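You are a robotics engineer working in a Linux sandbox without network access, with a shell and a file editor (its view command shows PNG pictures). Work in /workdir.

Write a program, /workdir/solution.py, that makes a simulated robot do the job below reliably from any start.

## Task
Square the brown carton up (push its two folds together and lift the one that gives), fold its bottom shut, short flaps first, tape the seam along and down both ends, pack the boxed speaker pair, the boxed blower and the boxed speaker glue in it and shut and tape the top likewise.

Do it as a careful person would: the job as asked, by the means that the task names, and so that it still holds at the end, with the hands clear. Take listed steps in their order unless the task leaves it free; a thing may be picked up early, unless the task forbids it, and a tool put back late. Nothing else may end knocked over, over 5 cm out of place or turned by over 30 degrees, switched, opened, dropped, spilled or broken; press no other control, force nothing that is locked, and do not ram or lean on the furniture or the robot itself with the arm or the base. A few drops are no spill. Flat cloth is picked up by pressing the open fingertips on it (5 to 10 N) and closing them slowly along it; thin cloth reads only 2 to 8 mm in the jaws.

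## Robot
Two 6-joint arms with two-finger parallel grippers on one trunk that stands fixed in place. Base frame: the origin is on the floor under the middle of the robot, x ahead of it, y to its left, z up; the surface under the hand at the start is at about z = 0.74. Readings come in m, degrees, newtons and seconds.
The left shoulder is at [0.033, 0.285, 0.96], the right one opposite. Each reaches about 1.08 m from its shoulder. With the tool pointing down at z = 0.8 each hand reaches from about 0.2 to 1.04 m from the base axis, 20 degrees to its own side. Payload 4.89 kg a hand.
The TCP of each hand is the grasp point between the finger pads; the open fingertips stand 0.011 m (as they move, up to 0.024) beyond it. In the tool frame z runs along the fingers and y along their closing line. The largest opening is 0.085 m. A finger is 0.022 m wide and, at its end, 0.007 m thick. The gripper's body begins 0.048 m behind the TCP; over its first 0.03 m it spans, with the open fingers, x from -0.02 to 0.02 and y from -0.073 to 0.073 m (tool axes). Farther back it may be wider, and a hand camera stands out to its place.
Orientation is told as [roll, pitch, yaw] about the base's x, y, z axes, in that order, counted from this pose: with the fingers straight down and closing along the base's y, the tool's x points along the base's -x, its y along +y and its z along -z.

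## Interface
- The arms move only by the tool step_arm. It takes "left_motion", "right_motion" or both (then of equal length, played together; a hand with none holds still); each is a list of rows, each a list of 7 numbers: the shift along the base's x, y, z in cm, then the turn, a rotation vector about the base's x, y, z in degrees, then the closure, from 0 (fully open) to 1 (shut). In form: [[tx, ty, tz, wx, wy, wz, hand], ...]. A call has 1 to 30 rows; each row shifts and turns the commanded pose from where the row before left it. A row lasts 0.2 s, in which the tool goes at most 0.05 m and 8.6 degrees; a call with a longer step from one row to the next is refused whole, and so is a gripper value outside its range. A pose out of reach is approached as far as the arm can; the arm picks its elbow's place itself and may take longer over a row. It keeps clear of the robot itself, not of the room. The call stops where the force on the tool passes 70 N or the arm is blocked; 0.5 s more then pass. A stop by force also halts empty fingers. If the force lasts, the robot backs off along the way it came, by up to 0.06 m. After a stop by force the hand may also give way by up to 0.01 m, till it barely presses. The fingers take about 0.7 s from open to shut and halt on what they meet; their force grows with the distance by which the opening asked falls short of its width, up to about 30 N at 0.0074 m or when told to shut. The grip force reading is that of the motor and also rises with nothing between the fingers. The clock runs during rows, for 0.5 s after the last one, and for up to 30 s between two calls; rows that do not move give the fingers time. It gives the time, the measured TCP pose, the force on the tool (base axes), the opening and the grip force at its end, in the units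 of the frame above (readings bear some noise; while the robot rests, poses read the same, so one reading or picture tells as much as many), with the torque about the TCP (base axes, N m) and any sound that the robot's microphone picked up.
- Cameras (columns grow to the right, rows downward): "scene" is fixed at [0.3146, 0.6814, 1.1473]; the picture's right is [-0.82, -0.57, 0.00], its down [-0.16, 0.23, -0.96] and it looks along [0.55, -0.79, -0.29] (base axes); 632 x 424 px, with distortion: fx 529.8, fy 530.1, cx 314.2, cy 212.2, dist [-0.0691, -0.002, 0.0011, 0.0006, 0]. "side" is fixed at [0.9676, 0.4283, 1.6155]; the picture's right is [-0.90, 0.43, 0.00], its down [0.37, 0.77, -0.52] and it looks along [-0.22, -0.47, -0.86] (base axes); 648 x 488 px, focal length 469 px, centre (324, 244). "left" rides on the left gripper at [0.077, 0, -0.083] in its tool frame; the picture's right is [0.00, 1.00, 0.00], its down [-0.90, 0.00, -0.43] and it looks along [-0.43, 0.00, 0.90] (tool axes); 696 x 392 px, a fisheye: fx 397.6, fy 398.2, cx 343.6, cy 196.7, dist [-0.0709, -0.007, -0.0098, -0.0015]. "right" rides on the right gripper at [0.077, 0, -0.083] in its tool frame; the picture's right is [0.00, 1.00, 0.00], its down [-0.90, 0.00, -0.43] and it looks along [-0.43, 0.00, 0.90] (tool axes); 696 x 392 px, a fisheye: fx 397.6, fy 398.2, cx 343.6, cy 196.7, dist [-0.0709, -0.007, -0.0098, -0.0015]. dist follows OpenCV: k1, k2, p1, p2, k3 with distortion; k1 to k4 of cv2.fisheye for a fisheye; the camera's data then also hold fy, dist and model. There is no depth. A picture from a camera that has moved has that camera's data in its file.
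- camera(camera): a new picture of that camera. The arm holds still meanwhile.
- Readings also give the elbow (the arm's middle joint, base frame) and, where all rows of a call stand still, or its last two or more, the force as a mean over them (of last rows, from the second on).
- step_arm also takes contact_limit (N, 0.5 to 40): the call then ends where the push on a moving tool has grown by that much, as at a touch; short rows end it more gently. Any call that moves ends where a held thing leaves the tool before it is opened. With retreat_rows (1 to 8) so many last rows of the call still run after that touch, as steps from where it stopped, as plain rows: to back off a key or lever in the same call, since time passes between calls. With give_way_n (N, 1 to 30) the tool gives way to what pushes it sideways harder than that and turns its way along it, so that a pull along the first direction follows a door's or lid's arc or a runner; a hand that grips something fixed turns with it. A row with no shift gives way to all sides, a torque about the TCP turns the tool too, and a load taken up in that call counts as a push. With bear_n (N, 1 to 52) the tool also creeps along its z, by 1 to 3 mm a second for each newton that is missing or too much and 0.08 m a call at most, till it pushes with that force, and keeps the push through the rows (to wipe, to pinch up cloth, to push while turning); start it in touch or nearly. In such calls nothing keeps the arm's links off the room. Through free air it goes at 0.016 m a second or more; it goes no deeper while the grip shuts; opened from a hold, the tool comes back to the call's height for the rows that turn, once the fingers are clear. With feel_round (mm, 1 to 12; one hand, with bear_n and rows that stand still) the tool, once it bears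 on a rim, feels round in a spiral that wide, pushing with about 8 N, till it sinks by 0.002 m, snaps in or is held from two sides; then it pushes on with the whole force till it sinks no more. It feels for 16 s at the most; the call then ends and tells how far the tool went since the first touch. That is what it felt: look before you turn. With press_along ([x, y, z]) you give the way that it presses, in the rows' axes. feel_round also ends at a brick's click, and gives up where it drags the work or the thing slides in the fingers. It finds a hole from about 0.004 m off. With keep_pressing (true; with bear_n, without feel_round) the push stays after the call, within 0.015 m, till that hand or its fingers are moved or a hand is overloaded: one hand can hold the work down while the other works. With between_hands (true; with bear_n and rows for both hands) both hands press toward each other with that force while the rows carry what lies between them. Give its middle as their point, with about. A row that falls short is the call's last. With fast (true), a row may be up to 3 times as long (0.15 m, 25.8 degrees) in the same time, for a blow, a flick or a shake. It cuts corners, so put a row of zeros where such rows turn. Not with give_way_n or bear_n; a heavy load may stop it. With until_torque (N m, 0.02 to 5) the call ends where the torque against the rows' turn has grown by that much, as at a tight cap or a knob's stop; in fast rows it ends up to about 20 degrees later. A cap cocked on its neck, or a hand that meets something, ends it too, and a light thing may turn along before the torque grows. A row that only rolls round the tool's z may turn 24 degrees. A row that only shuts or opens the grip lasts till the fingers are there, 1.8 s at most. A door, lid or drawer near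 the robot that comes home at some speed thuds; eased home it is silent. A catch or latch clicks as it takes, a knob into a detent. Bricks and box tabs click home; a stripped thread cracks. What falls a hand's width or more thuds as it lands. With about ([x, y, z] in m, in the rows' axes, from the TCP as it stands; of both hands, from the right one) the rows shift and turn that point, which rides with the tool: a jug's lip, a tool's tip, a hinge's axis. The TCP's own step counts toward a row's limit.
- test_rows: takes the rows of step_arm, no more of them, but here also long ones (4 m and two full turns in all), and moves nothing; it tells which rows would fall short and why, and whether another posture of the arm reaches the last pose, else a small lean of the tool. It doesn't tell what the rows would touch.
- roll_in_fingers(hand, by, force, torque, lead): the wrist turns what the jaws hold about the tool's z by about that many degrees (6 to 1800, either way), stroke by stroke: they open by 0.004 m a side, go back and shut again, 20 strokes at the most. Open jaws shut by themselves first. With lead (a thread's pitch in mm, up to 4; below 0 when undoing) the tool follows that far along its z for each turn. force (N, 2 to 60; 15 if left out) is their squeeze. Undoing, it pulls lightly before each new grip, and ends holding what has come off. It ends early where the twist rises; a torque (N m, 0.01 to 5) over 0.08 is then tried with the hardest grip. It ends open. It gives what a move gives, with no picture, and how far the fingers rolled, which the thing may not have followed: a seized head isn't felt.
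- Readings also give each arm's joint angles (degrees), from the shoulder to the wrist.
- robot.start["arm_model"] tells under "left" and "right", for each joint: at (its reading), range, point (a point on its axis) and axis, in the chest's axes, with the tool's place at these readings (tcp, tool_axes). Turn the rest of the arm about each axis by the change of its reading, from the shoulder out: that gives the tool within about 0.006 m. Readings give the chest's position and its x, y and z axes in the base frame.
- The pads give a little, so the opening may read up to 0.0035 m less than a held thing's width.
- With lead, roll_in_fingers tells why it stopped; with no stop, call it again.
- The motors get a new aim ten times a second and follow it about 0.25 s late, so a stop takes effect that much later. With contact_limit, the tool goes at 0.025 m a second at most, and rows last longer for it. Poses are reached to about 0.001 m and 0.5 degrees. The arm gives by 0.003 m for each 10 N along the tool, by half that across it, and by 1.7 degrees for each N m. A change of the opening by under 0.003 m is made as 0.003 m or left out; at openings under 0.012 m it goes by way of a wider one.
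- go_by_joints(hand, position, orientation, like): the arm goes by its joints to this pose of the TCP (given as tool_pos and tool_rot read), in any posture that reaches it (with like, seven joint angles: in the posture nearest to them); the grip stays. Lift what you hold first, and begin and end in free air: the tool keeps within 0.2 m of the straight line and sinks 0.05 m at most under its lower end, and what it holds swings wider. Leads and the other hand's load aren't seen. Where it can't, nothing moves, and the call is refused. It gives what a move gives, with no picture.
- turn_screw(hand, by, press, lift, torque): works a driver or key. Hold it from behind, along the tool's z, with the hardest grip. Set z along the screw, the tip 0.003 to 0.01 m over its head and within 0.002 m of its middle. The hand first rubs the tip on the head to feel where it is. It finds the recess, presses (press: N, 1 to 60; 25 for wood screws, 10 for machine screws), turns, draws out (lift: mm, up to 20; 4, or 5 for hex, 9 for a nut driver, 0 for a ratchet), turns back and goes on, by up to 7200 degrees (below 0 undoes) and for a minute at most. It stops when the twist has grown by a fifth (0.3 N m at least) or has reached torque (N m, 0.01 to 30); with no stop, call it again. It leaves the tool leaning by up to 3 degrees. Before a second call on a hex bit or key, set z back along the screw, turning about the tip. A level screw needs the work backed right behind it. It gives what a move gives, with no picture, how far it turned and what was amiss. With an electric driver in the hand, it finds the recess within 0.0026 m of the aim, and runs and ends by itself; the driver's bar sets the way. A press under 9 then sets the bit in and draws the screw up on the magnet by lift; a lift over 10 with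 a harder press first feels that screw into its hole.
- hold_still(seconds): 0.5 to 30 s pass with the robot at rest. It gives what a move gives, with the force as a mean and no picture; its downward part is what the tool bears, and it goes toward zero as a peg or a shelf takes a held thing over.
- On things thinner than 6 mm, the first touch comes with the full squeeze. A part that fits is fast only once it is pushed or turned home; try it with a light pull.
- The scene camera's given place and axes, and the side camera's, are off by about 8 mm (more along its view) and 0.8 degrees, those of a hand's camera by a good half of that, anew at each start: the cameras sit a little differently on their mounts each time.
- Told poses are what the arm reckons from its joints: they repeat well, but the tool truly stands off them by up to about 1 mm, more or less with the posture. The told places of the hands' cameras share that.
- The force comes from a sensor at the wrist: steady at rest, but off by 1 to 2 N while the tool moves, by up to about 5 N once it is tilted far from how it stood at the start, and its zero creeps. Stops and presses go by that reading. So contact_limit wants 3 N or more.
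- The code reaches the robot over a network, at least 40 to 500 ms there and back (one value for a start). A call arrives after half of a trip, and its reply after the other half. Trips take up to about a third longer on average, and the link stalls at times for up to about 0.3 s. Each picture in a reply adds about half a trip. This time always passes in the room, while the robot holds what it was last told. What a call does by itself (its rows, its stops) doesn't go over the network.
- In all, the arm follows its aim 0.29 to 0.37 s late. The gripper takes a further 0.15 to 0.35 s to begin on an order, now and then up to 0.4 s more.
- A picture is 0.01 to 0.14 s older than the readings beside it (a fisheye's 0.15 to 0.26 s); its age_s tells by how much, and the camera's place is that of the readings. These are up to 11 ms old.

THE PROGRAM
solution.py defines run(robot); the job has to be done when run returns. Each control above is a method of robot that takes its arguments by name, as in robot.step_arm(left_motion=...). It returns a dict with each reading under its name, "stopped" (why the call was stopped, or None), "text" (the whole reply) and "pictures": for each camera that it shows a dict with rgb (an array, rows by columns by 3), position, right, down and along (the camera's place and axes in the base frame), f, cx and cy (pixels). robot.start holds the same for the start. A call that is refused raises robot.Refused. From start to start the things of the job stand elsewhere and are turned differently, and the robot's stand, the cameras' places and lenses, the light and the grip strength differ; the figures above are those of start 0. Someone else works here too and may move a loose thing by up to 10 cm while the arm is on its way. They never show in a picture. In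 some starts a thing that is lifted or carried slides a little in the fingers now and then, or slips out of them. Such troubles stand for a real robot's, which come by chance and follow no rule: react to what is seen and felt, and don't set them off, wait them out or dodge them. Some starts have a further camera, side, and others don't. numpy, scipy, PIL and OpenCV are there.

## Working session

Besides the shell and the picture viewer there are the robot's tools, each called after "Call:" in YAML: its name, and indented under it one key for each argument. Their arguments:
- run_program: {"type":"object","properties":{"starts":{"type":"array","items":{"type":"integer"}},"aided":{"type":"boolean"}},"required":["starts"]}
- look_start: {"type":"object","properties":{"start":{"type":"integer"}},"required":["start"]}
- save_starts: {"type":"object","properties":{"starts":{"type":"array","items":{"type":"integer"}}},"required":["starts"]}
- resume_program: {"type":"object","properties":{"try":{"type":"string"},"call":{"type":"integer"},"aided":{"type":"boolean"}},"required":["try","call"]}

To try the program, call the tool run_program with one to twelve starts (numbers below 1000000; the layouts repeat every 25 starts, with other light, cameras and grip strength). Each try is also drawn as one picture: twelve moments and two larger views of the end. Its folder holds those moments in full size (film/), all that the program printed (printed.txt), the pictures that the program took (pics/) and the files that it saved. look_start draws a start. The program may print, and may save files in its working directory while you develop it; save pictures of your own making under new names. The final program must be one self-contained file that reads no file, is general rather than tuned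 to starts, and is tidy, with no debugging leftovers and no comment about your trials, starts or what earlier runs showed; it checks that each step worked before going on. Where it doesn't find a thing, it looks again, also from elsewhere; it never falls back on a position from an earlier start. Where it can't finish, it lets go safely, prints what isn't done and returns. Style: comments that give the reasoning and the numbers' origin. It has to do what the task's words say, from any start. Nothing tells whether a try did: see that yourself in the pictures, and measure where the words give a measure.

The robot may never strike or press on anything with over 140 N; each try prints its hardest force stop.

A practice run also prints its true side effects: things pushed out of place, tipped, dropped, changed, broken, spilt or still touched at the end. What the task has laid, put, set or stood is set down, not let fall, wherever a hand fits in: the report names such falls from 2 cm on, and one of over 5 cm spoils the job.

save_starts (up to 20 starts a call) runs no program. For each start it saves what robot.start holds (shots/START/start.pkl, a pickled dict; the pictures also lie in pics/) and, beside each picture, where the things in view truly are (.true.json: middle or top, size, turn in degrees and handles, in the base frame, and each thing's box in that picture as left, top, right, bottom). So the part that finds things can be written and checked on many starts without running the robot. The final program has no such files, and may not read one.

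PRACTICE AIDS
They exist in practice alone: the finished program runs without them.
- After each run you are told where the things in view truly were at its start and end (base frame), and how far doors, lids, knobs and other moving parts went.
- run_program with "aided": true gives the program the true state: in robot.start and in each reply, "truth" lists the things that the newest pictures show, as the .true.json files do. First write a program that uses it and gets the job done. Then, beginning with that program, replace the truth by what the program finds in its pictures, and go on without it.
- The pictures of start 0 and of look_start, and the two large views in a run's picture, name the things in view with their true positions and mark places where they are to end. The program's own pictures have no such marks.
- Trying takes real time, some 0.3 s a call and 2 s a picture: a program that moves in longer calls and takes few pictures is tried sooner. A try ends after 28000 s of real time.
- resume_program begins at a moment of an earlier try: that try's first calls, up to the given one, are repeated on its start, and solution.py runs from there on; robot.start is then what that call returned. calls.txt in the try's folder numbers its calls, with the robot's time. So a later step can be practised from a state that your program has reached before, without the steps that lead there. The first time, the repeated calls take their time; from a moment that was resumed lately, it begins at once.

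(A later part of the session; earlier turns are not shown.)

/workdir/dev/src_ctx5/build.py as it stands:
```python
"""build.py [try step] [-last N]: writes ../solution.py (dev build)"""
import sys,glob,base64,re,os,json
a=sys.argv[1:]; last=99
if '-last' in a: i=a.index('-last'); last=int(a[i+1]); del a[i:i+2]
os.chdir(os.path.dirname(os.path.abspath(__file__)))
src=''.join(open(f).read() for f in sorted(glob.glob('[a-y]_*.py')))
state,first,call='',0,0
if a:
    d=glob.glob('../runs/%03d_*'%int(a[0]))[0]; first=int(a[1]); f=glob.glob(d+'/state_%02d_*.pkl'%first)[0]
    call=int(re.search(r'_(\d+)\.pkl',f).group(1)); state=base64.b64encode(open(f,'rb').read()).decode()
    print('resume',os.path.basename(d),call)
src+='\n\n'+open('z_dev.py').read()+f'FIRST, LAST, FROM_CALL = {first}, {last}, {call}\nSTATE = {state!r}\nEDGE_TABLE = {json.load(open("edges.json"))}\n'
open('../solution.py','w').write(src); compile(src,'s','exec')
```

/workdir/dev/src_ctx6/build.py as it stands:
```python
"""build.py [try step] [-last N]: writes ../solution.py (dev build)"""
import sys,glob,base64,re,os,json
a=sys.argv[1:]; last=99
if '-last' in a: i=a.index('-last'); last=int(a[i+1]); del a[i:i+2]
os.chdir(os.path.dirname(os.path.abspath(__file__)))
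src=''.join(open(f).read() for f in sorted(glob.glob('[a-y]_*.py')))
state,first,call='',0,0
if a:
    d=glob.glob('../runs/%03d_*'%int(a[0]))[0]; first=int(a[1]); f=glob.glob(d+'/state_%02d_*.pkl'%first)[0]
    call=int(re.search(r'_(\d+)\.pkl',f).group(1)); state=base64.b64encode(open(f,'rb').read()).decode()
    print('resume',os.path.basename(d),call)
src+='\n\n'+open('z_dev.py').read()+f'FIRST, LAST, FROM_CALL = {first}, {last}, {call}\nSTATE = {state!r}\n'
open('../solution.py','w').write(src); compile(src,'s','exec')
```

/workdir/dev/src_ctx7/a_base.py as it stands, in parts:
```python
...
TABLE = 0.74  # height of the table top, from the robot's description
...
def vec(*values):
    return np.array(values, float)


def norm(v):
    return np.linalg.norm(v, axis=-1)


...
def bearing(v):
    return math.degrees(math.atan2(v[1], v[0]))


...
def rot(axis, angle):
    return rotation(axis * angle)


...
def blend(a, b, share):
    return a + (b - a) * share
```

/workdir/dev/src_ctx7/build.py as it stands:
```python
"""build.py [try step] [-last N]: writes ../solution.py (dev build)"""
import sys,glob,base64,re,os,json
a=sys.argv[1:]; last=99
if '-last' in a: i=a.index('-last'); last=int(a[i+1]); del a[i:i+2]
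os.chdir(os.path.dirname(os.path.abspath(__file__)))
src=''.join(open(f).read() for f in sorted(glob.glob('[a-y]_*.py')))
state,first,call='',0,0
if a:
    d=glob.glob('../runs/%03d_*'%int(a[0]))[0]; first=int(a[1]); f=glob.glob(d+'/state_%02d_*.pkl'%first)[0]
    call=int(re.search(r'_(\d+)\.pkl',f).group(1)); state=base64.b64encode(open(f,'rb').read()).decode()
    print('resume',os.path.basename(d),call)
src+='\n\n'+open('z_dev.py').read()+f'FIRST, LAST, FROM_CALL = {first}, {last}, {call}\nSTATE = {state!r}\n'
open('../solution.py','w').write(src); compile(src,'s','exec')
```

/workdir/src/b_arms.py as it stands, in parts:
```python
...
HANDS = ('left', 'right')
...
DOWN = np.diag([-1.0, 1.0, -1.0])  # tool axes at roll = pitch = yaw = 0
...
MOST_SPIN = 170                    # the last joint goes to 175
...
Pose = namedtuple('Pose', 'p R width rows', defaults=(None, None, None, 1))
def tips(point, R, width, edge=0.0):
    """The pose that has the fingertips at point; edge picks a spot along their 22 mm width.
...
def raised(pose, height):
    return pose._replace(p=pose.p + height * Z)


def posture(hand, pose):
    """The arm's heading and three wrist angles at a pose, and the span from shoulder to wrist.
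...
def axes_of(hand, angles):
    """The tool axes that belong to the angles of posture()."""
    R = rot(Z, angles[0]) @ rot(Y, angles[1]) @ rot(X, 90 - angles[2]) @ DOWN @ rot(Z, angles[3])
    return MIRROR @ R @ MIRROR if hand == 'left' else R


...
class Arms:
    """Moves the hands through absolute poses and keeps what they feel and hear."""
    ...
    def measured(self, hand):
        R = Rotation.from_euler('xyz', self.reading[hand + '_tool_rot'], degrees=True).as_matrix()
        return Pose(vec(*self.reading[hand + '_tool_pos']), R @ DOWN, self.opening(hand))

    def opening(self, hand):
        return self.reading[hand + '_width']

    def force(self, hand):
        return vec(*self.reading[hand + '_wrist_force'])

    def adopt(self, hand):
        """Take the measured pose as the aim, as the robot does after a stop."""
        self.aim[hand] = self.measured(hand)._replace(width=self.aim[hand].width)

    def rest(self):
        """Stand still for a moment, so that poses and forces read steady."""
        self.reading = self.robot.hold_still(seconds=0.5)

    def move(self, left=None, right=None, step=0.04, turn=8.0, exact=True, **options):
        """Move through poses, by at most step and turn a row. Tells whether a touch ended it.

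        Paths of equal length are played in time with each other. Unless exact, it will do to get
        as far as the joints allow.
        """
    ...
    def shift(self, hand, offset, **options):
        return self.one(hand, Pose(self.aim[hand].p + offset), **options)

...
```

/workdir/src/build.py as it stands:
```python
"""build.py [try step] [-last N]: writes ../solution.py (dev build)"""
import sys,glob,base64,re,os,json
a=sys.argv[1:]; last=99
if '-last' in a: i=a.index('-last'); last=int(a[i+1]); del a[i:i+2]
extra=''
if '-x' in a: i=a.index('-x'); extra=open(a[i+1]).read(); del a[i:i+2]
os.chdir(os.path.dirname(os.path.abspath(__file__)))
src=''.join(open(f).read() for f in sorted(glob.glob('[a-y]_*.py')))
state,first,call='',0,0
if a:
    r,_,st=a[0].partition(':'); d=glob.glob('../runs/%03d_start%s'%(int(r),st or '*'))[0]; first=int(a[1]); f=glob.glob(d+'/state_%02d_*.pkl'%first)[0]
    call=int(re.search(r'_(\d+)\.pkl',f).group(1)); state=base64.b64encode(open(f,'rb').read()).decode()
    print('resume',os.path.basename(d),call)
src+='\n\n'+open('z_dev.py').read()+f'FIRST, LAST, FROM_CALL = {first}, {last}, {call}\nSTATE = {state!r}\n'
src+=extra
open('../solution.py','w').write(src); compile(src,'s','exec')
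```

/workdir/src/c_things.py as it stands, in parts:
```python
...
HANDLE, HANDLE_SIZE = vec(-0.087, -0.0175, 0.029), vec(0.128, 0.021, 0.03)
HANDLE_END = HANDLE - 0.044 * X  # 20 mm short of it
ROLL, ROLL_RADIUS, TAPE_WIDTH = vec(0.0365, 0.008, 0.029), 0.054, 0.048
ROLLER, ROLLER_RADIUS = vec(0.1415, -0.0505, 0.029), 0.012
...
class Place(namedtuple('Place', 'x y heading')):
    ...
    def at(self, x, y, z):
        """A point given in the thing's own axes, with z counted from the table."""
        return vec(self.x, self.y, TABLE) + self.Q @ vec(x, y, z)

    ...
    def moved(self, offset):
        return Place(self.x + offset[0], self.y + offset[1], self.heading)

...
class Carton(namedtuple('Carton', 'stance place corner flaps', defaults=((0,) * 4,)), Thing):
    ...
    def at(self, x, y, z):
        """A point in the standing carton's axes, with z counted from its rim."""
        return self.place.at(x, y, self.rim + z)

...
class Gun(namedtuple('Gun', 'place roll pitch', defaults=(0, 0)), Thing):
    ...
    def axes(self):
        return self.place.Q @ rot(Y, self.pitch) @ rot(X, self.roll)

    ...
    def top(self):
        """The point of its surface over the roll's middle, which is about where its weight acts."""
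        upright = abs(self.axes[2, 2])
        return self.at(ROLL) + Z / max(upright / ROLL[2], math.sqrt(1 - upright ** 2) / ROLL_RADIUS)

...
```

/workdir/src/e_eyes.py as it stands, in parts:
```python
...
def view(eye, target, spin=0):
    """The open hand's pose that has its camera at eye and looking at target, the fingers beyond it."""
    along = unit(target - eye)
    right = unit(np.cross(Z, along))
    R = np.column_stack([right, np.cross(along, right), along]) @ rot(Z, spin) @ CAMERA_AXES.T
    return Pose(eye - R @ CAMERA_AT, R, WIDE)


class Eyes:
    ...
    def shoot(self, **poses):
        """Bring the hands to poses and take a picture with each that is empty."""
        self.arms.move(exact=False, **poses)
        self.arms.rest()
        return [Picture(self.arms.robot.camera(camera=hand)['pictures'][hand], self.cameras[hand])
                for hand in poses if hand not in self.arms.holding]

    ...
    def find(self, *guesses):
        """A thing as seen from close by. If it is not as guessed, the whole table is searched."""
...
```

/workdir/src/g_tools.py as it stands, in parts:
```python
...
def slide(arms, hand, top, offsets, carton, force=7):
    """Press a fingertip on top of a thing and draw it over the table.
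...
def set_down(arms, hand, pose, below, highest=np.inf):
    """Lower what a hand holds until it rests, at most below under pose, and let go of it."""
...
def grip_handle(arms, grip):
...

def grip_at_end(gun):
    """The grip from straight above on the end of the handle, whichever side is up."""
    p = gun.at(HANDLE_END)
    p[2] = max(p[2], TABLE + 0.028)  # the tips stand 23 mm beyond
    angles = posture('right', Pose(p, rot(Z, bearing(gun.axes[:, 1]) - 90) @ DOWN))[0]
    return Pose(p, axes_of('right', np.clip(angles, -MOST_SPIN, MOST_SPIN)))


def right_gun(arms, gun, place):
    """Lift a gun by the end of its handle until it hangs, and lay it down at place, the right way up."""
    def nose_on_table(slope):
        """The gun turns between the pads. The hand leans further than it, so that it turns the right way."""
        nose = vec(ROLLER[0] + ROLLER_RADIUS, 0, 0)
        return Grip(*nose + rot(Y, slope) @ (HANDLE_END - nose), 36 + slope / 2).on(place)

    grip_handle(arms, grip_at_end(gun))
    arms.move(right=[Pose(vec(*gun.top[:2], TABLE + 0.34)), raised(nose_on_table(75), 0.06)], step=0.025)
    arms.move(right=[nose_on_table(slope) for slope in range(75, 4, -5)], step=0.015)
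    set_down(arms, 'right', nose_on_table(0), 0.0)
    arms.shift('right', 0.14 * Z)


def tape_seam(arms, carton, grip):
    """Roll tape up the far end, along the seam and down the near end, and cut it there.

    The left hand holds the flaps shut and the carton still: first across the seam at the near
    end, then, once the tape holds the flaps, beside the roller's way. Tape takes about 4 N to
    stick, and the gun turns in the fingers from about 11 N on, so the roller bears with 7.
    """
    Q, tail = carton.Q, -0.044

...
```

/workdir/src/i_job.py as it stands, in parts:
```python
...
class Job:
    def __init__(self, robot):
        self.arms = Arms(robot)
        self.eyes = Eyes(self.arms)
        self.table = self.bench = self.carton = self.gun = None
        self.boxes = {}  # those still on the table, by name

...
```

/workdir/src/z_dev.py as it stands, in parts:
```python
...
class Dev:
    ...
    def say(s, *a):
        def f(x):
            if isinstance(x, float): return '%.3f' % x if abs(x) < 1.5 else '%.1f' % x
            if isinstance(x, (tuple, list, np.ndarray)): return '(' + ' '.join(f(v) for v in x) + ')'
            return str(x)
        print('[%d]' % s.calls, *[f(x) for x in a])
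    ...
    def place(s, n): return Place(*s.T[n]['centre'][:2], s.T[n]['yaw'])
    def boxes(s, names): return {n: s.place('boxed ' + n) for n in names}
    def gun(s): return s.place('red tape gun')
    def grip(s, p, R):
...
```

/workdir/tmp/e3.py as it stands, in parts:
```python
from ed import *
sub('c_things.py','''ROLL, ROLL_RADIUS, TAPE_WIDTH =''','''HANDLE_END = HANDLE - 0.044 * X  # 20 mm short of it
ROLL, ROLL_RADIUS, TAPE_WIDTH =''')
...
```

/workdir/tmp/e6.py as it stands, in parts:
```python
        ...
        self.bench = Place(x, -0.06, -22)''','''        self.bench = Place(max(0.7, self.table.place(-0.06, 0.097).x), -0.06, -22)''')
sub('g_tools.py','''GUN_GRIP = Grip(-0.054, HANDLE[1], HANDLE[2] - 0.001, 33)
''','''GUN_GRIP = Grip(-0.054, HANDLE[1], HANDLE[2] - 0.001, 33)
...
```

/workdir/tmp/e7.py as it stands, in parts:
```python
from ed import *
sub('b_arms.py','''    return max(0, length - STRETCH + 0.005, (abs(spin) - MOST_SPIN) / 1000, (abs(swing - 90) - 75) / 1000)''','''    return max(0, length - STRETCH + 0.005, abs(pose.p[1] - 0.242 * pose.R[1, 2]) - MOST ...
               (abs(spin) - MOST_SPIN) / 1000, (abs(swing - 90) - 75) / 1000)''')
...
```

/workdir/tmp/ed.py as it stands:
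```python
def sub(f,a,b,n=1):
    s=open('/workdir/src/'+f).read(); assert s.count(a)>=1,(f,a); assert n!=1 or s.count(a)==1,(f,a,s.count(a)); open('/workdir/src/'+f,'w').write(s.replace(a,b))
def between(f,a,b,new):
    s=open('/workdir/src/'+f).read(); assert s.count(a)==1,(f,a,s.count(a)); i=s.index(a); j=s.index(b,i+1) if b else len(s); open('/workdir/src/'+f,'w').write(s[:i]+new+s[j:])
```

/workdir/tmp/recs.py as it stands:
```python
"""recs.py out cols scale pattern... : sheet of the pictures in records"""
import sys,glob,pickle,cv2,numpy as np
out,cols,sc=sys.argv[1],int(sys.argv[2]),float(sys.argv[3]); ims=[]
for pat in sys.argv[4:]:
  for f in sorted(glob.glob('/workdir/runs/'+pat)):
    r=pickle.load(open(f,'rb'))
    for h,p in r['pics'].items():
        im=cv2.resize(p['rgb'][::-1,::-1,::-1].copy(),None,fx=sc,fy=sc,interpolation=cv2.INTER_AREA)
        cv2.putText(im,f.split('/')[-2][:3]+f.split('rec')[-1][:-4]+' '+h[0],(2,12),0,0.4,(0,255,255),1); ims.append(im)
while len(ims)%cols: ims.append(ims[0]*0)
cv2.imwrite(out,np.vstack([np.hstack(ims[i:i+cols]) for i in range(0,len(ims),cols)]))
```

```bash
cd /workdir; cat > tmp/x_hang.py <<'EOF'
def scratch(job):
    job.arms.__init__(DEV); arms = job.arms; job.eyes.scenery = {}
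    for h in HANDS: arms.aim[h] = arms.measured(h)
    gun = job.eyes.find(job.gun)
    slide(arms, 'right', gun.top, [(vec(0.78, -0.45, 0) - gun.top) * (X + Y)], job.carton, 16); gun = job.eyes.find(gun._replace(place=gun.place.moved(vec(0.78, -0.45, 0) - gun.top)))
    grip_handle(arms, grip_at_end(gun)); a = arms.aim['right'].p; b = vec(*gun.top[:2], TABLE + 0.34)
    try:
        for k in (0, 0.3, 0.6, 0.8, 1):
            arms.move(right=Pose(blend(a, b, k)), step=0.025); t = arms.aim['right'].p
            job.eyes.shoot(left=view(vec(t[0] - 0.02, -0.12, 1.1), t - 0.03 * Z))
            g = DEV.T['red tape gun']; DEV.say(k, arms.opening('right'), arms.force('right'), arms.measured('right').p, g['handles'], g['centre'], g['tilt'])
    except Trouble as e: DEV.say(e)
EOF
python src/build.py 52:30 6 -x tmp/x_hang.py
```

```text
resume 052_start30 186
```

Call:
resume_program:
  try: "052_start30"
  call: 186
  aided: true

```text
start 30: the program crashed; ended at 410 s after 15 calls; force stops 0; side effects: none; picture: runs/060_start30/film.png
truly, at the start (base frame, m): brown carton middle [0.724, -0.176, 0.742], turned -83.0 degrees; boxed speaker pair middle [0.994, 0.118, 0.755], turned 122.0 degrees; brown carton inside top [0.679, -0.181, 0.818], turned -83.0 degrees; boxed blower middle [0.868, 0.057, 0.755], turned -34.0 degrees; boxed speaker glue middle [0.736, 0.01, 0.758], turned -73.0 degrees; brown carton back bottom flap middle [0.652, -0.335, 0.751], turned to 0.0 degrees (shut 90.0, open 0.0); brown carton front bottom flap middle [0.635, -0.186, 0.742], turned to 0.0 degrees (shut 90.0, open 0.0); brown carton left bottom flap middle [0.635, -0.151, 0.748], turned to 0.0 degrees (shut 90.0, open 0.0); brown carton back wall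 middle [0.741, -0.325, 0.751], turned to 178.0 degrees (shut 90.0, open 0.0); brown carton left wall middle [0.72, -0.141, 0.748], turned to 2.0 degrees (shut 90.0, open 0.0); brown carton back top flap middle [0.829, -0.315, 0.751], turned to 0.0 degrees (shut 90.0, open 0.0); brown carton front top flap middle [0.812, -0.166, 0.742], turned to 0.0 degrees (shut 90.0, open 0.0); brown carton left top flap middle [0.804, -0.132, 0.748], turned to 0.0 degrees (shut 90.0, open 0.0)
truly, at the end (base frame, m): brown carton middle [0.661, -0.125, 0.866], turned -20.0 degrees; boxed speaker pair middle [0.917, 0.224, 0.755], turned 122.0 degrees; brown carton inside top [0.687, -0.053, 0.911], turned -20.0 degrees; boxed blower middle [0.813, 0.194, 0.755], turned -34.0 degrees; boxed speaker glue middle [0.702, 0.187, 0.758], turned -73.0 degrees; red tape gun middle [0.751, -0.47, 0.769], turned 9.0 degrees; brown carton back bottom flap middle [0.709, -0.012, 0.94], turned to 52.8 degrees (shut 90.0, open 0.0); brown carton left bottom flap middle [0.621, -0.03, 0.913], turned to 90.5 degrees (shut 90.0, open 0.0); brown carton front top flap middle [0.661, -0.124, 0.778], turned to 1.6 degrees (shut 90.0, open 0.0); brown carton back wall middle [0.72, 0.017, 0.866], turned to 92.5 degrees (shut 90.0, open 0.0); brown carton left wall middle [0.585, -0.015, 0.866], turned to 87.5 degrees (shut 90.0, open 0.0); brown carton front bottom flap middle [0.671, -0.097, 0.941], turned to 50.4 degrees (shut 90.0, open 0.0); brown carton back top flap middle [0.72, 0.016, 0.778], turned to 1.5 degrees (shut 90.0, open 0.0); brown carton left top flap middle [0.585, -0.015, 0.782], turned to 0.0 degrees (shut 90.0, open 0.0); brown carton right top flap middle [0.795, -0.093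, 0.782], turned to -0.0 degrees (shut 90.0, open 0.0)
truly, parts that move: brown carton back bottom flap turns from 90 (shut) to 0 (open) degrees: 0 at the start, -1.2 to 90.4 on the way, 52.8 at the end; brown carton front bottom flap turns from 90 (shut) to 0 (open) degrees: 0 at the start, -1.5 to 90.3 on the way, 50.4 at the end; brown carton left bottom flap turns from 90 (shut) to 0 (open) degrees: 0 at the start, -0.5 to 165.3 on the way, 90.5 at the end; brown carton back wall turns from 90 (shut) to 0 (open) degrees: 178 at the start, 45 to 178 on the way, 92.5 at the end; brown carton left wall turns from 90 (shut) to 0 (open) degrees: 2 at the start, 2 to 135 on the way, 87.5 at the end; brown carton back top flap turns from 90 (shut) to 0 (open) degrees: 0 at the start, 0 to 2.4 on the way, 1.5 at the end; brown carton front top flap turns from 90 (shut) to 0 (open) degrees: 0 at the start, 0 to 1.6 on the way, 1.6 at the end; brown carton left top flap turns from 90 (shut) to 0 (open) degrees: 0 at the start, 0 to 0 on the way, 0 at the end
Traceback (most recent call last):
  File "solution.py", line 1936, in run
    if 'scratch' in globals(): return scratch(job)
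                                      ~~~~~~~^^^^^
  File "solution.py", line 1954, in scratch
    grip_handle(arms, grip_at_end(gun)); a = arms.aim['right'].p; b = vec(*gun.top[:2], TABLE + 0.34)
    ~~~~~~~~~~~^^^^^^^^^^^^^^^^^^^^^^^^
  File "solution.py", line 1371, in grip_handle
    raise Trouble('a finger came down on the gun')
<run_path>.Trouble: a finger came down on the gun
```

```bash
cd /workdir; python tmp/recs.py tmp/o.png 3 0.6 '060_start30/rec_*scratch*'
```

```text
Traceback (most recent call last):
  File "/workdir/tmp/recs.py", line 11, in <module>
    cv2.imwrite(out,np.vstack([np.hstack(ims[i:i+cols]) for i in range(0,len(ims),cols)]))
                    ~~~~~~~~~^^^^^^^^^^^^^^^^^^^^^^^^^^^^^^^^^^^^^^^^^^^^^^^^^^^^^^^^^^^^
ValueError: need at least one array to concatenate
```

View /workdir/tmp/o.png

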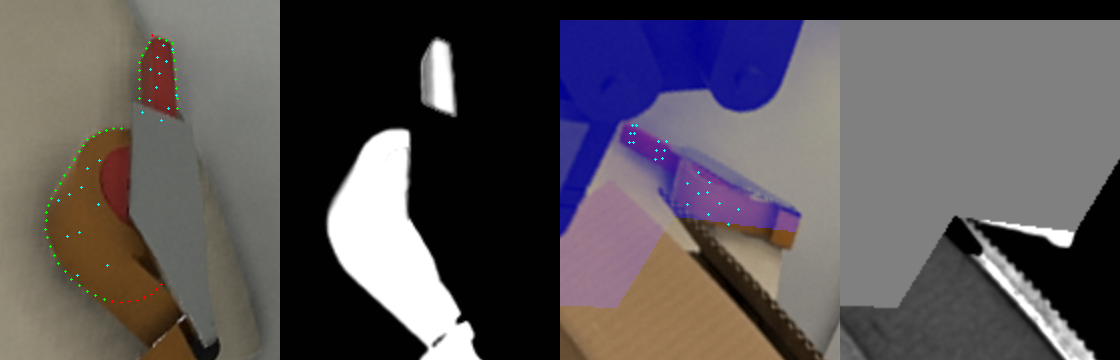

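```bash
cd /workdir; tail -9 runs/060_start30/trace.txt | cut -c1-200 | sed 's/ C\[.*t1\/.\/.\/.//'; cd tmp; cat > e9.py <<'EOF'
from ed import *
sub('b_arms.py','''        self.reading = self.robot.hold_still(seconds=0.5)
''','''        self.reading = self.robot.hold_still(seconds=0.5)
        for hand in HANDS:
            # A pose adopted under load is off by what the arm gave; a free hand shows by how much.
            is_free = hand not in self.holding and norm(self.force(hand)) < 5
            if is_free and norm(self.measured(hand).p - self.aim[hand].p) > 0.0015:
                self.adopt(hand)
''')
EOF
python e9.py; cd ..; python src/build.py 52:30 6 -x tmp/x_hang.py
```

```text
191 slide:1288<scratch:1953 R p[0.958,-0.588,0.849] F[0,0,0] w0.000 C[0.661,-0.125,0.866] y-20 t90 a88 b50/89/53/90 t2/0/2/-0  
192 slide:1289<scratch:1953 R p[0.957,-0.588,0.824] F[0,0,1] w0.000 C[0.661,-0.125,0.866] y-20 t90 a88 b50/89/53/90 t2/0/2/-0 stopped in row 8 (right hand): the force on the tool changed 
193 slide:1296<scratch:1953 R p[0.873,-0.522,0.824] F[6,-4,16] w0.000 C[0.661,-0.125,0.866] y-20 t90 a88 b50/89/53/90 t2/0/2/-0  
194 slide:1296<scratch:1953 R p[0.787,-0.454,0.824] F[6,-4,16] w0.000 C[0.661,-0.125,0.866] y-20 t90 a88 b50/89/53/90 t2/0/2/-0  
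195 slide:1297<scratch:1953 R p[0.784,-0.452,0.834] F[0,0,-1] w0.000 C[0.661,-0.125,0.866] y-20 t90 a88 b50/89/53/90 t2/0/2/-0  
196 slide:1298<scratch:1953 R p[0.783,-0.452,0.955] F[0,0,-1] w0.000 C[0.661,-0.125,0.866] y-20 t90 a88 b50/89/53/90 t2/0/2/-0  
197 shoot:916<shoot2:1898 R p[0.636,-0.449,1.024] F[1,0,0] w0.085 C[0.661,-0.125,0.866] y-20 t90 a88 b50/89/53/90 t2/0/2/-0  
200 grip_handle:1369<scratch:1954 R p[0.62,-0.504,0.81] F[1,0,0] w0.048 C[0.661,-0.125,0.866] y-20 t90 a88 b50/89/53/90 t2/0/2/-0  
201 grip_handle:1370<scratch:1954 R p[0.62,-0.504,0.762] F[0,0,1] w0.048 C[0.661,-0.125,0.866] y-20 t90 a88 b50/89/53/90 t2/0/2/-0 stopped in row 10 (right hand): the force on the tool change 
resume 052_start30 186
```

Call:
resume_program:
  try: "052_start30"
  call: 186
  aided: true

```text
start 30: the program ran to its end; ended at 438 s after 34 calls; force stops 0; side effects: none; picture: runs/061_start30/film.png
truly, at the start (base frame, m): brown carton middle [0.724, -0.176, 0.742], turned -83.0 degrees; boxed speaker pair middle [0.994, 0.118, 0.755], turned 122.0 degrees; brown carton inside top [0.679, -0.181, 0.818], turned -83.0 degrees; boxed blower middle [0.868, 0.057, 0.755], turned -34.0 degrees; boxed speaker glue middle [0.736, 0.01, 0.758], turned -73.0 degrees; brown carton back bottom flap middle [0.652, -0.335, 0.751], turned to 0.0 degrees (shut 90.0, open 0.0); brown carton front bottom flap middle [0.635, -0.186, 0.742], turned to 0.0 degrees (shut 90.0, open 0.0); brown carton left bottom flap middle [0.635, -0.151, 0.748], turned to 0.0 degrees (shut 90.0, open 0.0); brown carton back wall middle [0.741, -0.325, 0.751], turned to 178.0 degrees (shut 90.0, open 0.0); brown carton left wall middle [0.72, -0.141, 0.748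], turned to 2.0 degrees (shut 90.0, open 0.0); brown carton back top flap middle [0.829, -0.315, 0.751], turned to 0.0 degrees (shut 90.0, open 0.0); brown carton front top flap middle [0.812, -0.166, 0.742], turned to 0.0 degrees (shut 90.0, open 0.0); brown carton left top flap middle [0.804, -0.132, 0.748], turned to 0.0 degrees (shut 90.0, open 0.0)
truly, at the end (base frame, m): brown carton middle [0.661, -0.125, 0.866], turned -20.0 degrees; boxed speaker pair middle [0.917, 0.224, 0.755], turned 122.0 degrees; brown carton inside top [0.687, -0.053, 0.911], turned -20.0 degrees; boxed blower middle [0.813, 0.194, 0.755], turned -34.0 degrees; boxed speaker glue middle [0.702, 0.187, 0.758], turned -73.0 degrees; brown carton front bottom flap middle [0.671, -0.097, 0.941], turned to 50.4 degrees (shut 90.0, open 0.0); brown carton right bottom flap middle [0.76, -0.078, 0.914], turned to 88.7 degrees (shut 90.0, open 0.0); brown carton back bottom flap middle [0.709, -0.012, 0.94], turned to 52.8 degrees (shut 90.0, open 0.0); brown carton right wall middle [0.795, -0.093, 0.866], turned to 87.5 degrees (shut 90.0, open 0.0); brown carton left bottom flap middle [0.621, -0.03, 0.913], turned to 90.5 degrees (shut 90.0, open 0.0); red tape gun middle [0.64, -0.372, 0.771], turned -63.0 degrees; brown carton back wall middle [0.72, 0.017, 0.866], turned to 92.5 degrees (shut 90.0, open 0.0); brown carton front top flap middle [0.661, -0.124, 0.778], turned to 1.6 degrees (shut 90.0, open 0.0); brown carton right top flap middle [0.795, -0.093, 0.782], turned to -0.0 degrees (shut 90.0, open 0.0); brown carton left wall middle [0.585, -0.015, 0.866], turned to 87.5 degrees (shut 90.0, open 0.0); carton leaflet middle [1.047, -0.265, 0.873], turned -91.0 degrees
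truly, parts that move: brown carton back bottom flap turns from 90 (shut) to 0 (open) degrees: 0 at the start, 0 to 52.8 on the way, 52.8 at the end; brown carton front bottom flap turns from 90 (shut) to 0 (open) degrees: 0 at the start, 0 to 50.4 on the way, 50.4 at the end; brown carton left bottom flap turns from 90 (shut) to 0 (open) degrees: 0 at the start, 0 to 90.5 on the way, 90.5 at the end; brown carton back wall turns from 90 (shut) to 0 (open) degrees: 178 at the start, 92.5 to 178 on the way, 92.5 at the end; brown carton left wall turns from 90 (shut) to 0 (open) degrees: 2 at the start, 2 to 87.5 on the way, 87.5 at the end; brown carton back top flap turns from 90 (shut) to 0 (open) degrees: 0 at the start, 0 to 1.5 on the way, 1.5 at the end; brown carton front top flap turns from 90 (shut) to 0 (open) degrees: 0 at the start, 0 to 1.6 on the way, 1.6 at the end; brown carton left top flap turns from 90 (shut) to 0 (open) degrees: 0 at the start, 0 to 0 on the way, 0 at the end
[207] 0 0.022 (0.200 0.000 -2.7) (0.621 -0.503 0.799) ((0.661 -0.497 0.795)) (0.750 -0.465 0.784) 6
[211] 0.300 0.022 (0.400 -0.400 -1.400) (0.669 -0.487 0.884) ((0.711 -0.481 0.867)) (0.792 -0.450 0.828) 25
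[215] 0.600 0.022 (0.800 0.000 -2.7) (0.718 -0.472 0.968) ((0.758 -0.466 0.938)) (0.817 -0.440 0.868) 48
[219] 0.800 0.022 (-0.300 0.200 -1.6) (0.750 -0.461 1.024) ((0.784 -0.456 0.982)) (0.806 -0.435 0.892) 75
[220] what the right hand held has slipped out
```

```bash
cd /workdir; python tmp/recs.py tmp/o2.png 3 0.6 '061_start30/rec_*scratch*'
```

```text
(no output)
```

View /workdir/tmp/o2.png

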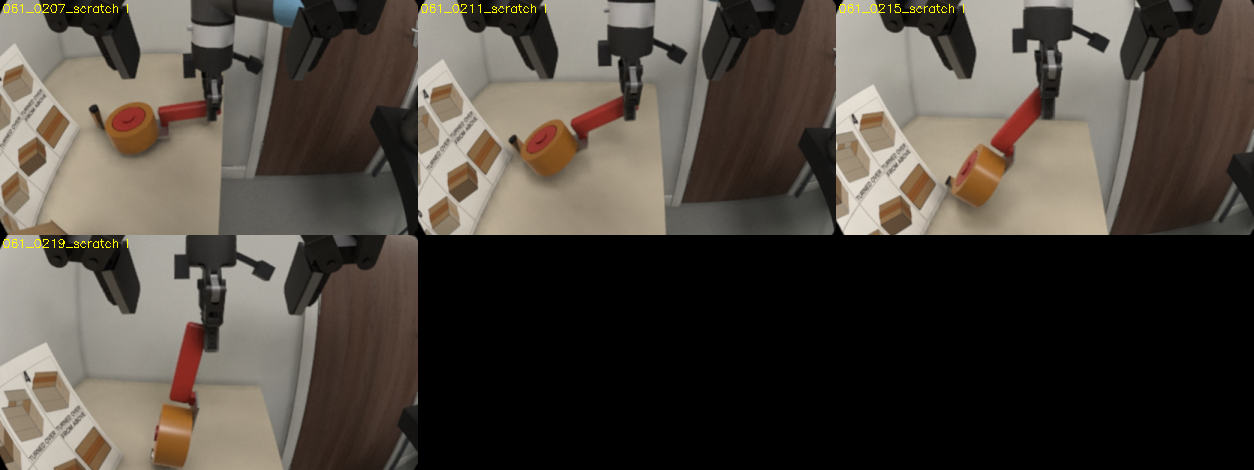

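```bash
cd /workdir/tmp; cat > e10.py <<'EOF'
from ed import *
sub('c_things.py',"HANDLE_END = HANDLE - 0.044 * X  # 20 mm short of it","HANDLE_END = HANDLE - 0.029 * X  # 35 mm short of it")
between('g_tools.py','def grip_at_end(','def tape_seam(','''def grip_at_end(gun):
    """A grip from straight above, whichever side is up.

    The gun is to turn in it. It does so about the fingertips, which must therefore be near the
    handle's centre line.
    """
    p, R, _, _ = tips(gun.at(HANDLE_END) - 0.006 * Z, rot(Z, bearing(gun.axes[:, 1]) - 90) @ DOWN, HANDLE_SIZE[1])
    return Pose(p, axes_of('right', np.clip(posture('right', Pose(p, R))[0], -MOST_SPIN, MOST_SPIN)))


def right_gun(arms, gun, place):
    """Lift a gun by the end of its handle until it hangs, and lay it down at place, the right way up."""
    def nose_on_table(slope, lean):
        nose = vec(ROLLER[0] + ROLLER_RADIUS, 0, 0)
        tip = place.at(*nose + rot(Y, slope) @ (HANDLE_END - nose))
        return tips(tip, place.Q @ rot(Y, -lean) @ DOWN, 0.0)

    grip_handle(arms, grip_at_end(gun))
    hanging = Pose(vec(*gun.top[:2], TABLE + 0.34))
    # Leaning further than the gun, the hand makes sure that it turns the right way.
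    arms.move(right=[hanging, Pose(R=place.Q @ DOWN), raised(nose_on_table(75, 60), 0.05)], step=0.025)
    arms.move(right=[nose_on_table(slope, 35 + slope / 3) for slope in range(75, 4, -5)], step=0.015)
    set_down(arms, 'right', nose_on_table(0, 35), 0.01)
    arms.shift('right', 0.14 * Z)


''')
EOF
python e10.py; cd ..; cat > tmp/x_hang.py <<'EOF'
def scratch(job):
    job.arms.__init__(DEV); arms = job.arms; job.eyes.scenery = {}
    for h in HANDS: arms.aim[h] = arms.measured(h)
    home = gun = job.eyes.find(job.gun)
    slide(arms, 'right', gun.top, [(vec(0.78, -0.45, 0) - gun.top) * (X + Y)], job.carton, 16); gun = job.eyes.find(gun._replace(place=gun.place.moved(vec(0.78, -0.45, 0) - gun.top)))
    move = Arms.move
    def move2(self, left=None, right=None, **kw):
        if not isinstance(right, list) or 'right' not in self.holding: return move(self, left, right, **kw)
        for k, pose in enumerate(right):
            move(self, None, pose, **kw)
            if k % 5 and len(right) > 4: continue
            p, R = self.measured('right')[:2]; job.eyes.shoot(left=view(vec(p[0] - 0.02, -0.12, 1.1), p - 0.03 * Z))
            g = DEV.T['red tape gun']; DEV.say(self.opening('right'), self.force('right'), (g['handles'][0] - p) @ R, g['tilt'])
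    Arms.move = move2
    try: right_gun(arms, gun, home.place); DEV.say(DEV.gun(), home.place)
    except Trouble as e: DEV.say(e)
EOF
python src/build.py 52:30 6 -x tmp/x_hang.py
```

```text
resume 052_start30 186
```

Call:
resume_program:
  try: "052_start30"
  call: 186
  aided: true

```text
start 30: the program ran to its end; ended at 482 s after 63 calls; force stops 0; side effects: none; picture: runs/062_start30/film.png
truly, at the start (base frame, m): brown carton middle [0.724, -0.176, 0.742], turned -83.0 degrees; boxed speaker pair middle [0.994, 0.118, 0.755], turned 122.0 degrees; brown carton inside top [0.679, -0.181, 0.818], turned -83.0 degrees; boxed blower middle [0.868, 0.057, 0.755], turned -34.0 degrees; boxed speaker glue middle [0.736, 0.01, 0.758], turned -73.0 degrees; brown carton back bottom flap middle [0.652, -0.335, 0.751], turned to 0.0 degrees (shut 90.0, open 0.0); brown carton front bottom flap middle [0.635, -0.186, 0.742], turned to 0.0 degrees (shut 90.0, open 0.0); brown carton left bottom flap middle [0.635, -0.151, 0.748], turned to 0.0 degrees (shut 90.0, open 0.0); brown carton back wall middle [0.741, -0.325, 0.751], turned to 178.0 degrees (shut 90.0, open 0.0); brown carton left wall middle [0.72, -0.141, 0.748], turned to 2.0 degrees (shut 90.0, open 0.0); brown carton back top flap middle [0.829, -0.315, 0.751], turned to 0.0 degrees (shut 90.0, open 0.0); brown carton front top flap middle [0.812, -0.166, 0.742], turned to 0.0 degrees (shut 90.0, open 0.0); brown carton left top flap middle [0.804, -0.132, 0.748], turned to 0.0 degrees (shut 90.0, open 0.0)
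truly, at the end (base frame, m): brown carton middle [0.661, -0.125, 0.866], turned -20.0 degrees; boxed speaker pair middle [0.917, 0.224, 0.755], turned 122.0 degrees; brown carton inside top [0.687, -0.053, 0.911], turned -20.0 degrees; boxed blower middle [0.813, 0.194, 0.755], turned -34.0 degrees; boxed speaker glue middle [0.702, 0.187, 0.758], turned -73.0 degrees; brown carton front bottom flap middle [0.671, -0.097, 0.941], turned to 50.4 degrees (shut 90.0, open 0.0); brown carton right bottom flap middle [0.76, -0.078, 0.914], turned to 88.7 degrees (shut 90.0, open 0.0); brown carton right wall middle [0.795, -0.093, 0.866], turned to 87.5 degrees (shut 90.0, open 0.0); brown carton back bottom flap middle [0.709, -0.012, 0.94], turned to 52.8 degrees (shut 90.0, open 0.0); red tape gun middle [0.923, -0.602, 0.769], turned 8.0 degrees; brown carton left bottom flap middle [0.621, -0.03, 0.913], turned to 90.5 degrees (shut 90.0, open 0.0); brown carton back wall middle [0.72, 0.017, 0.866], turned to 92.5 degrees (shut 90.0, open 0.0); brown carton right top flap middle [0.795, -0.093, 0.782], turned to -0.0 degrees (shut 90.0, open 0.0); brown carton front top flap middle [0.661, -0.124, 0.778], turned to 1.6 degrees (shut 90.0, open 0.0); brown carton left wall middle [0.585, -0.015, 0.866], turned to 87.5 degrees (shut 90.0, open 0.0); brown carton back top flap middle [0.72, 0.016, 0.778], turned to 1.5 degrees (shut 90.0, open 0.0)
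truly, parts that move: brown carton back bottom flap turns from 90 (shut) to 0 (open) degrees: 0 at the start, 0 to 52.8 on the way, 52.8 at the end; brown carton front bottom flap turns from 90 (shut) to 0 (open) degrees: 0 at the start, 0 to 50.4 on the way, 50.4 at the end; brown carton left bottom flap turns from 90 (shut) to 0 (open) degrees: 0 at the start, 0 to 90.5 on the way, 90.5 at the end; brown carton back wall turns from 90 (shut) to 0 (open) degrees: 178 at the start, 92.5 to 178 on the way, 92.5 at the end; brown carton left wall turns from 90 (shut) to 0 (open) degrees: 2 at the start, 2 to 87.5 on the way, 87.5 at the end; brown carton back top flap turns from 90 (shut) to 0 (open) degrees: 0 at the start, 0 to 1.5 on the way, 1.5 at the end; brown carton front top flap turns from 90 (shut) to 0 (open) degrees: 0 at the start, 0 to 1.6 on the way, 1.6 at the end; brown carton left top flap turns from 90 (shut) to 0 (open) degrees: 0 at the start, 0 to 0 on the way, 0 at the end
[206] 0.022 (0.100 -0.100 -1.9) (-0.023 -0.000 0.021) 7
[210] 0.022 (0.400 -0.300 -4.7) (-0.013 -0.000 0.043) 67
[214] 0.022 (0.400 0.200 -4.5) (-0.012 -0.000 0.043) 67
[218] 0.022 (0.400 2.3 -6.3) (0.015 -0.001 0.046) 64
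[222] 0.022 (1.100 2.2 -5.0) (0.014 -0.001 0.044) 65
[230] 0.022 (-1.7 2.4 2.4) (0.006 -0.001 0.047) 53
[238] 0.022 (0.100 2.1 -0.700) (-0.012 -0.000 0.044) 27
[246] 0.022 (1.300 1.000 -1.8) (-0.024 -0.001 0.033) 0
[249] (0.923 -0.602 8.0) (0.919 -0.600 8.9)
```

```bash
cd /workdir; python tmp/recs.py tmp/o2.png 3 0.6 '062_start30/rec_*move2*'
```

```text
(no output)
```

View /workdir/tmp/o2.png

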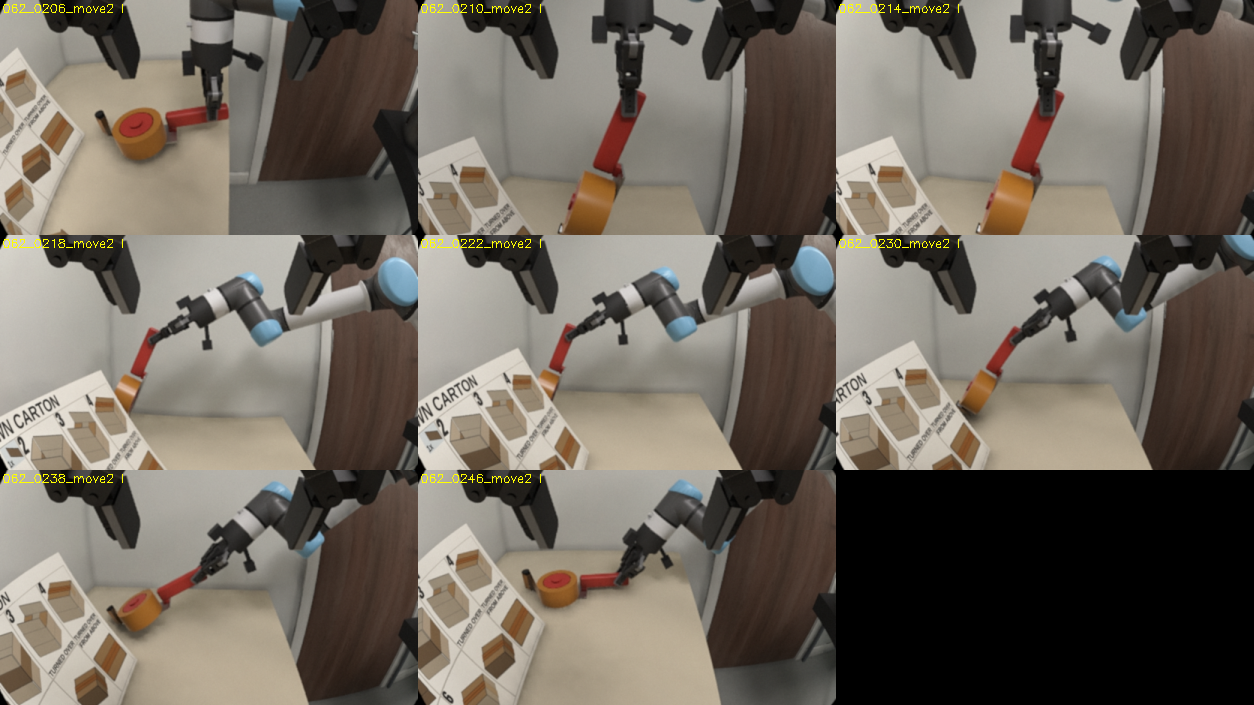

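```bash
cd /workdir && wc -l src/*.py && cat src/build.py && cat tmp/x_rec.py
```

```text
   72 src/a_base.py
  279 src/b_arms.py
   16 src/build.py
  259 src/c_things.py
  263 src/d_see.py
  183 src/e_eyes.py
  200 src/f_fold.py
  240 src/g_tools.py
   83 src/h_plan.py
  259 src/i_job.py
  115 src/z_dev.py
 1969 total
"""build.py [try step] [-last N]: writes ../solution.py (dev build)"""
import sys,glob,base64,re,os,json
a=sys.argv[1:]; last=99
if '-last' in a: i=a.index('-last'); last=int(a[i+1]); del a[i:i+2]
extra=''
if '-x' in a: i=a.index('-x'); extra=open(a[i+1]).read(); del a[i:i+2]
os.chdir(os.path.dirname(os.path.abspath(__file__)))
src=''.join(open(f).read() for f in sorted(glob.glob('[a-y]_*.py')))
state,first,call='',0,0
if a:
    r,_,st=a[0].partition(':'); d=glob.glob('../runs/%03d_start%s'%(int(r),st or '*'))[0]; first=int(a[1]); f=glob.glob(d+'/state_%02d_*.pkl'%first)[0]
    call=int(re.search(r'_(\d+)\.pkl',f).group(1)); state=base64.b64encode(open(f,'rb').read()).decode()
    print('resume',os.path.basename(d),call)
src+='\n\n'+open('z_dev.py').read()+f'FIRST, LAST, FROM_CALL = {first}, {last}, {call}\nSTATE = {state!r}\n'
src+=extra
open('../solution.py','w').write(src); compile(src,'s','exec')
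def scratch(job):
    job.arms.__init__(DEV); job.carton = DEV.carton(job.carton.stance, -22)
    job.eyes.scenery = {'carton': job.carton}; home = job.gun
    for h in HANDS: job.arms.aim[h] = job.arms.measured(h)
    job.arms.withdraw()
    rng = np.random.default_rng(SEED)
    for k in range(DROPS + 1):
        try:
            if k:
                take_gun(job.arms, job.gun)
                p = vec(rng.uniform(0.7, 0.88), rng.uniform(-0.5, -0.25), rng.uniform(1.0, 1.08)); lean = rng.uniform(-40, 35)
                job.arms.move(right=aloft(*p, rng.uniform(-20, 70), lean)._replace(width=None)); job.arms.holding.clear()
                job.arms.set_opening('right', 0.06); job.arms.withdraw()
            job.return_gun(home); job.bring_to_bench(0.02, 6); DEV.say('HOME', DEV.gun(), DEV.brief()[:26])
        except (Lost, Trouble) as e: DEV.say('FAILED', e); break
SEED, DROPS = 2, 10
```

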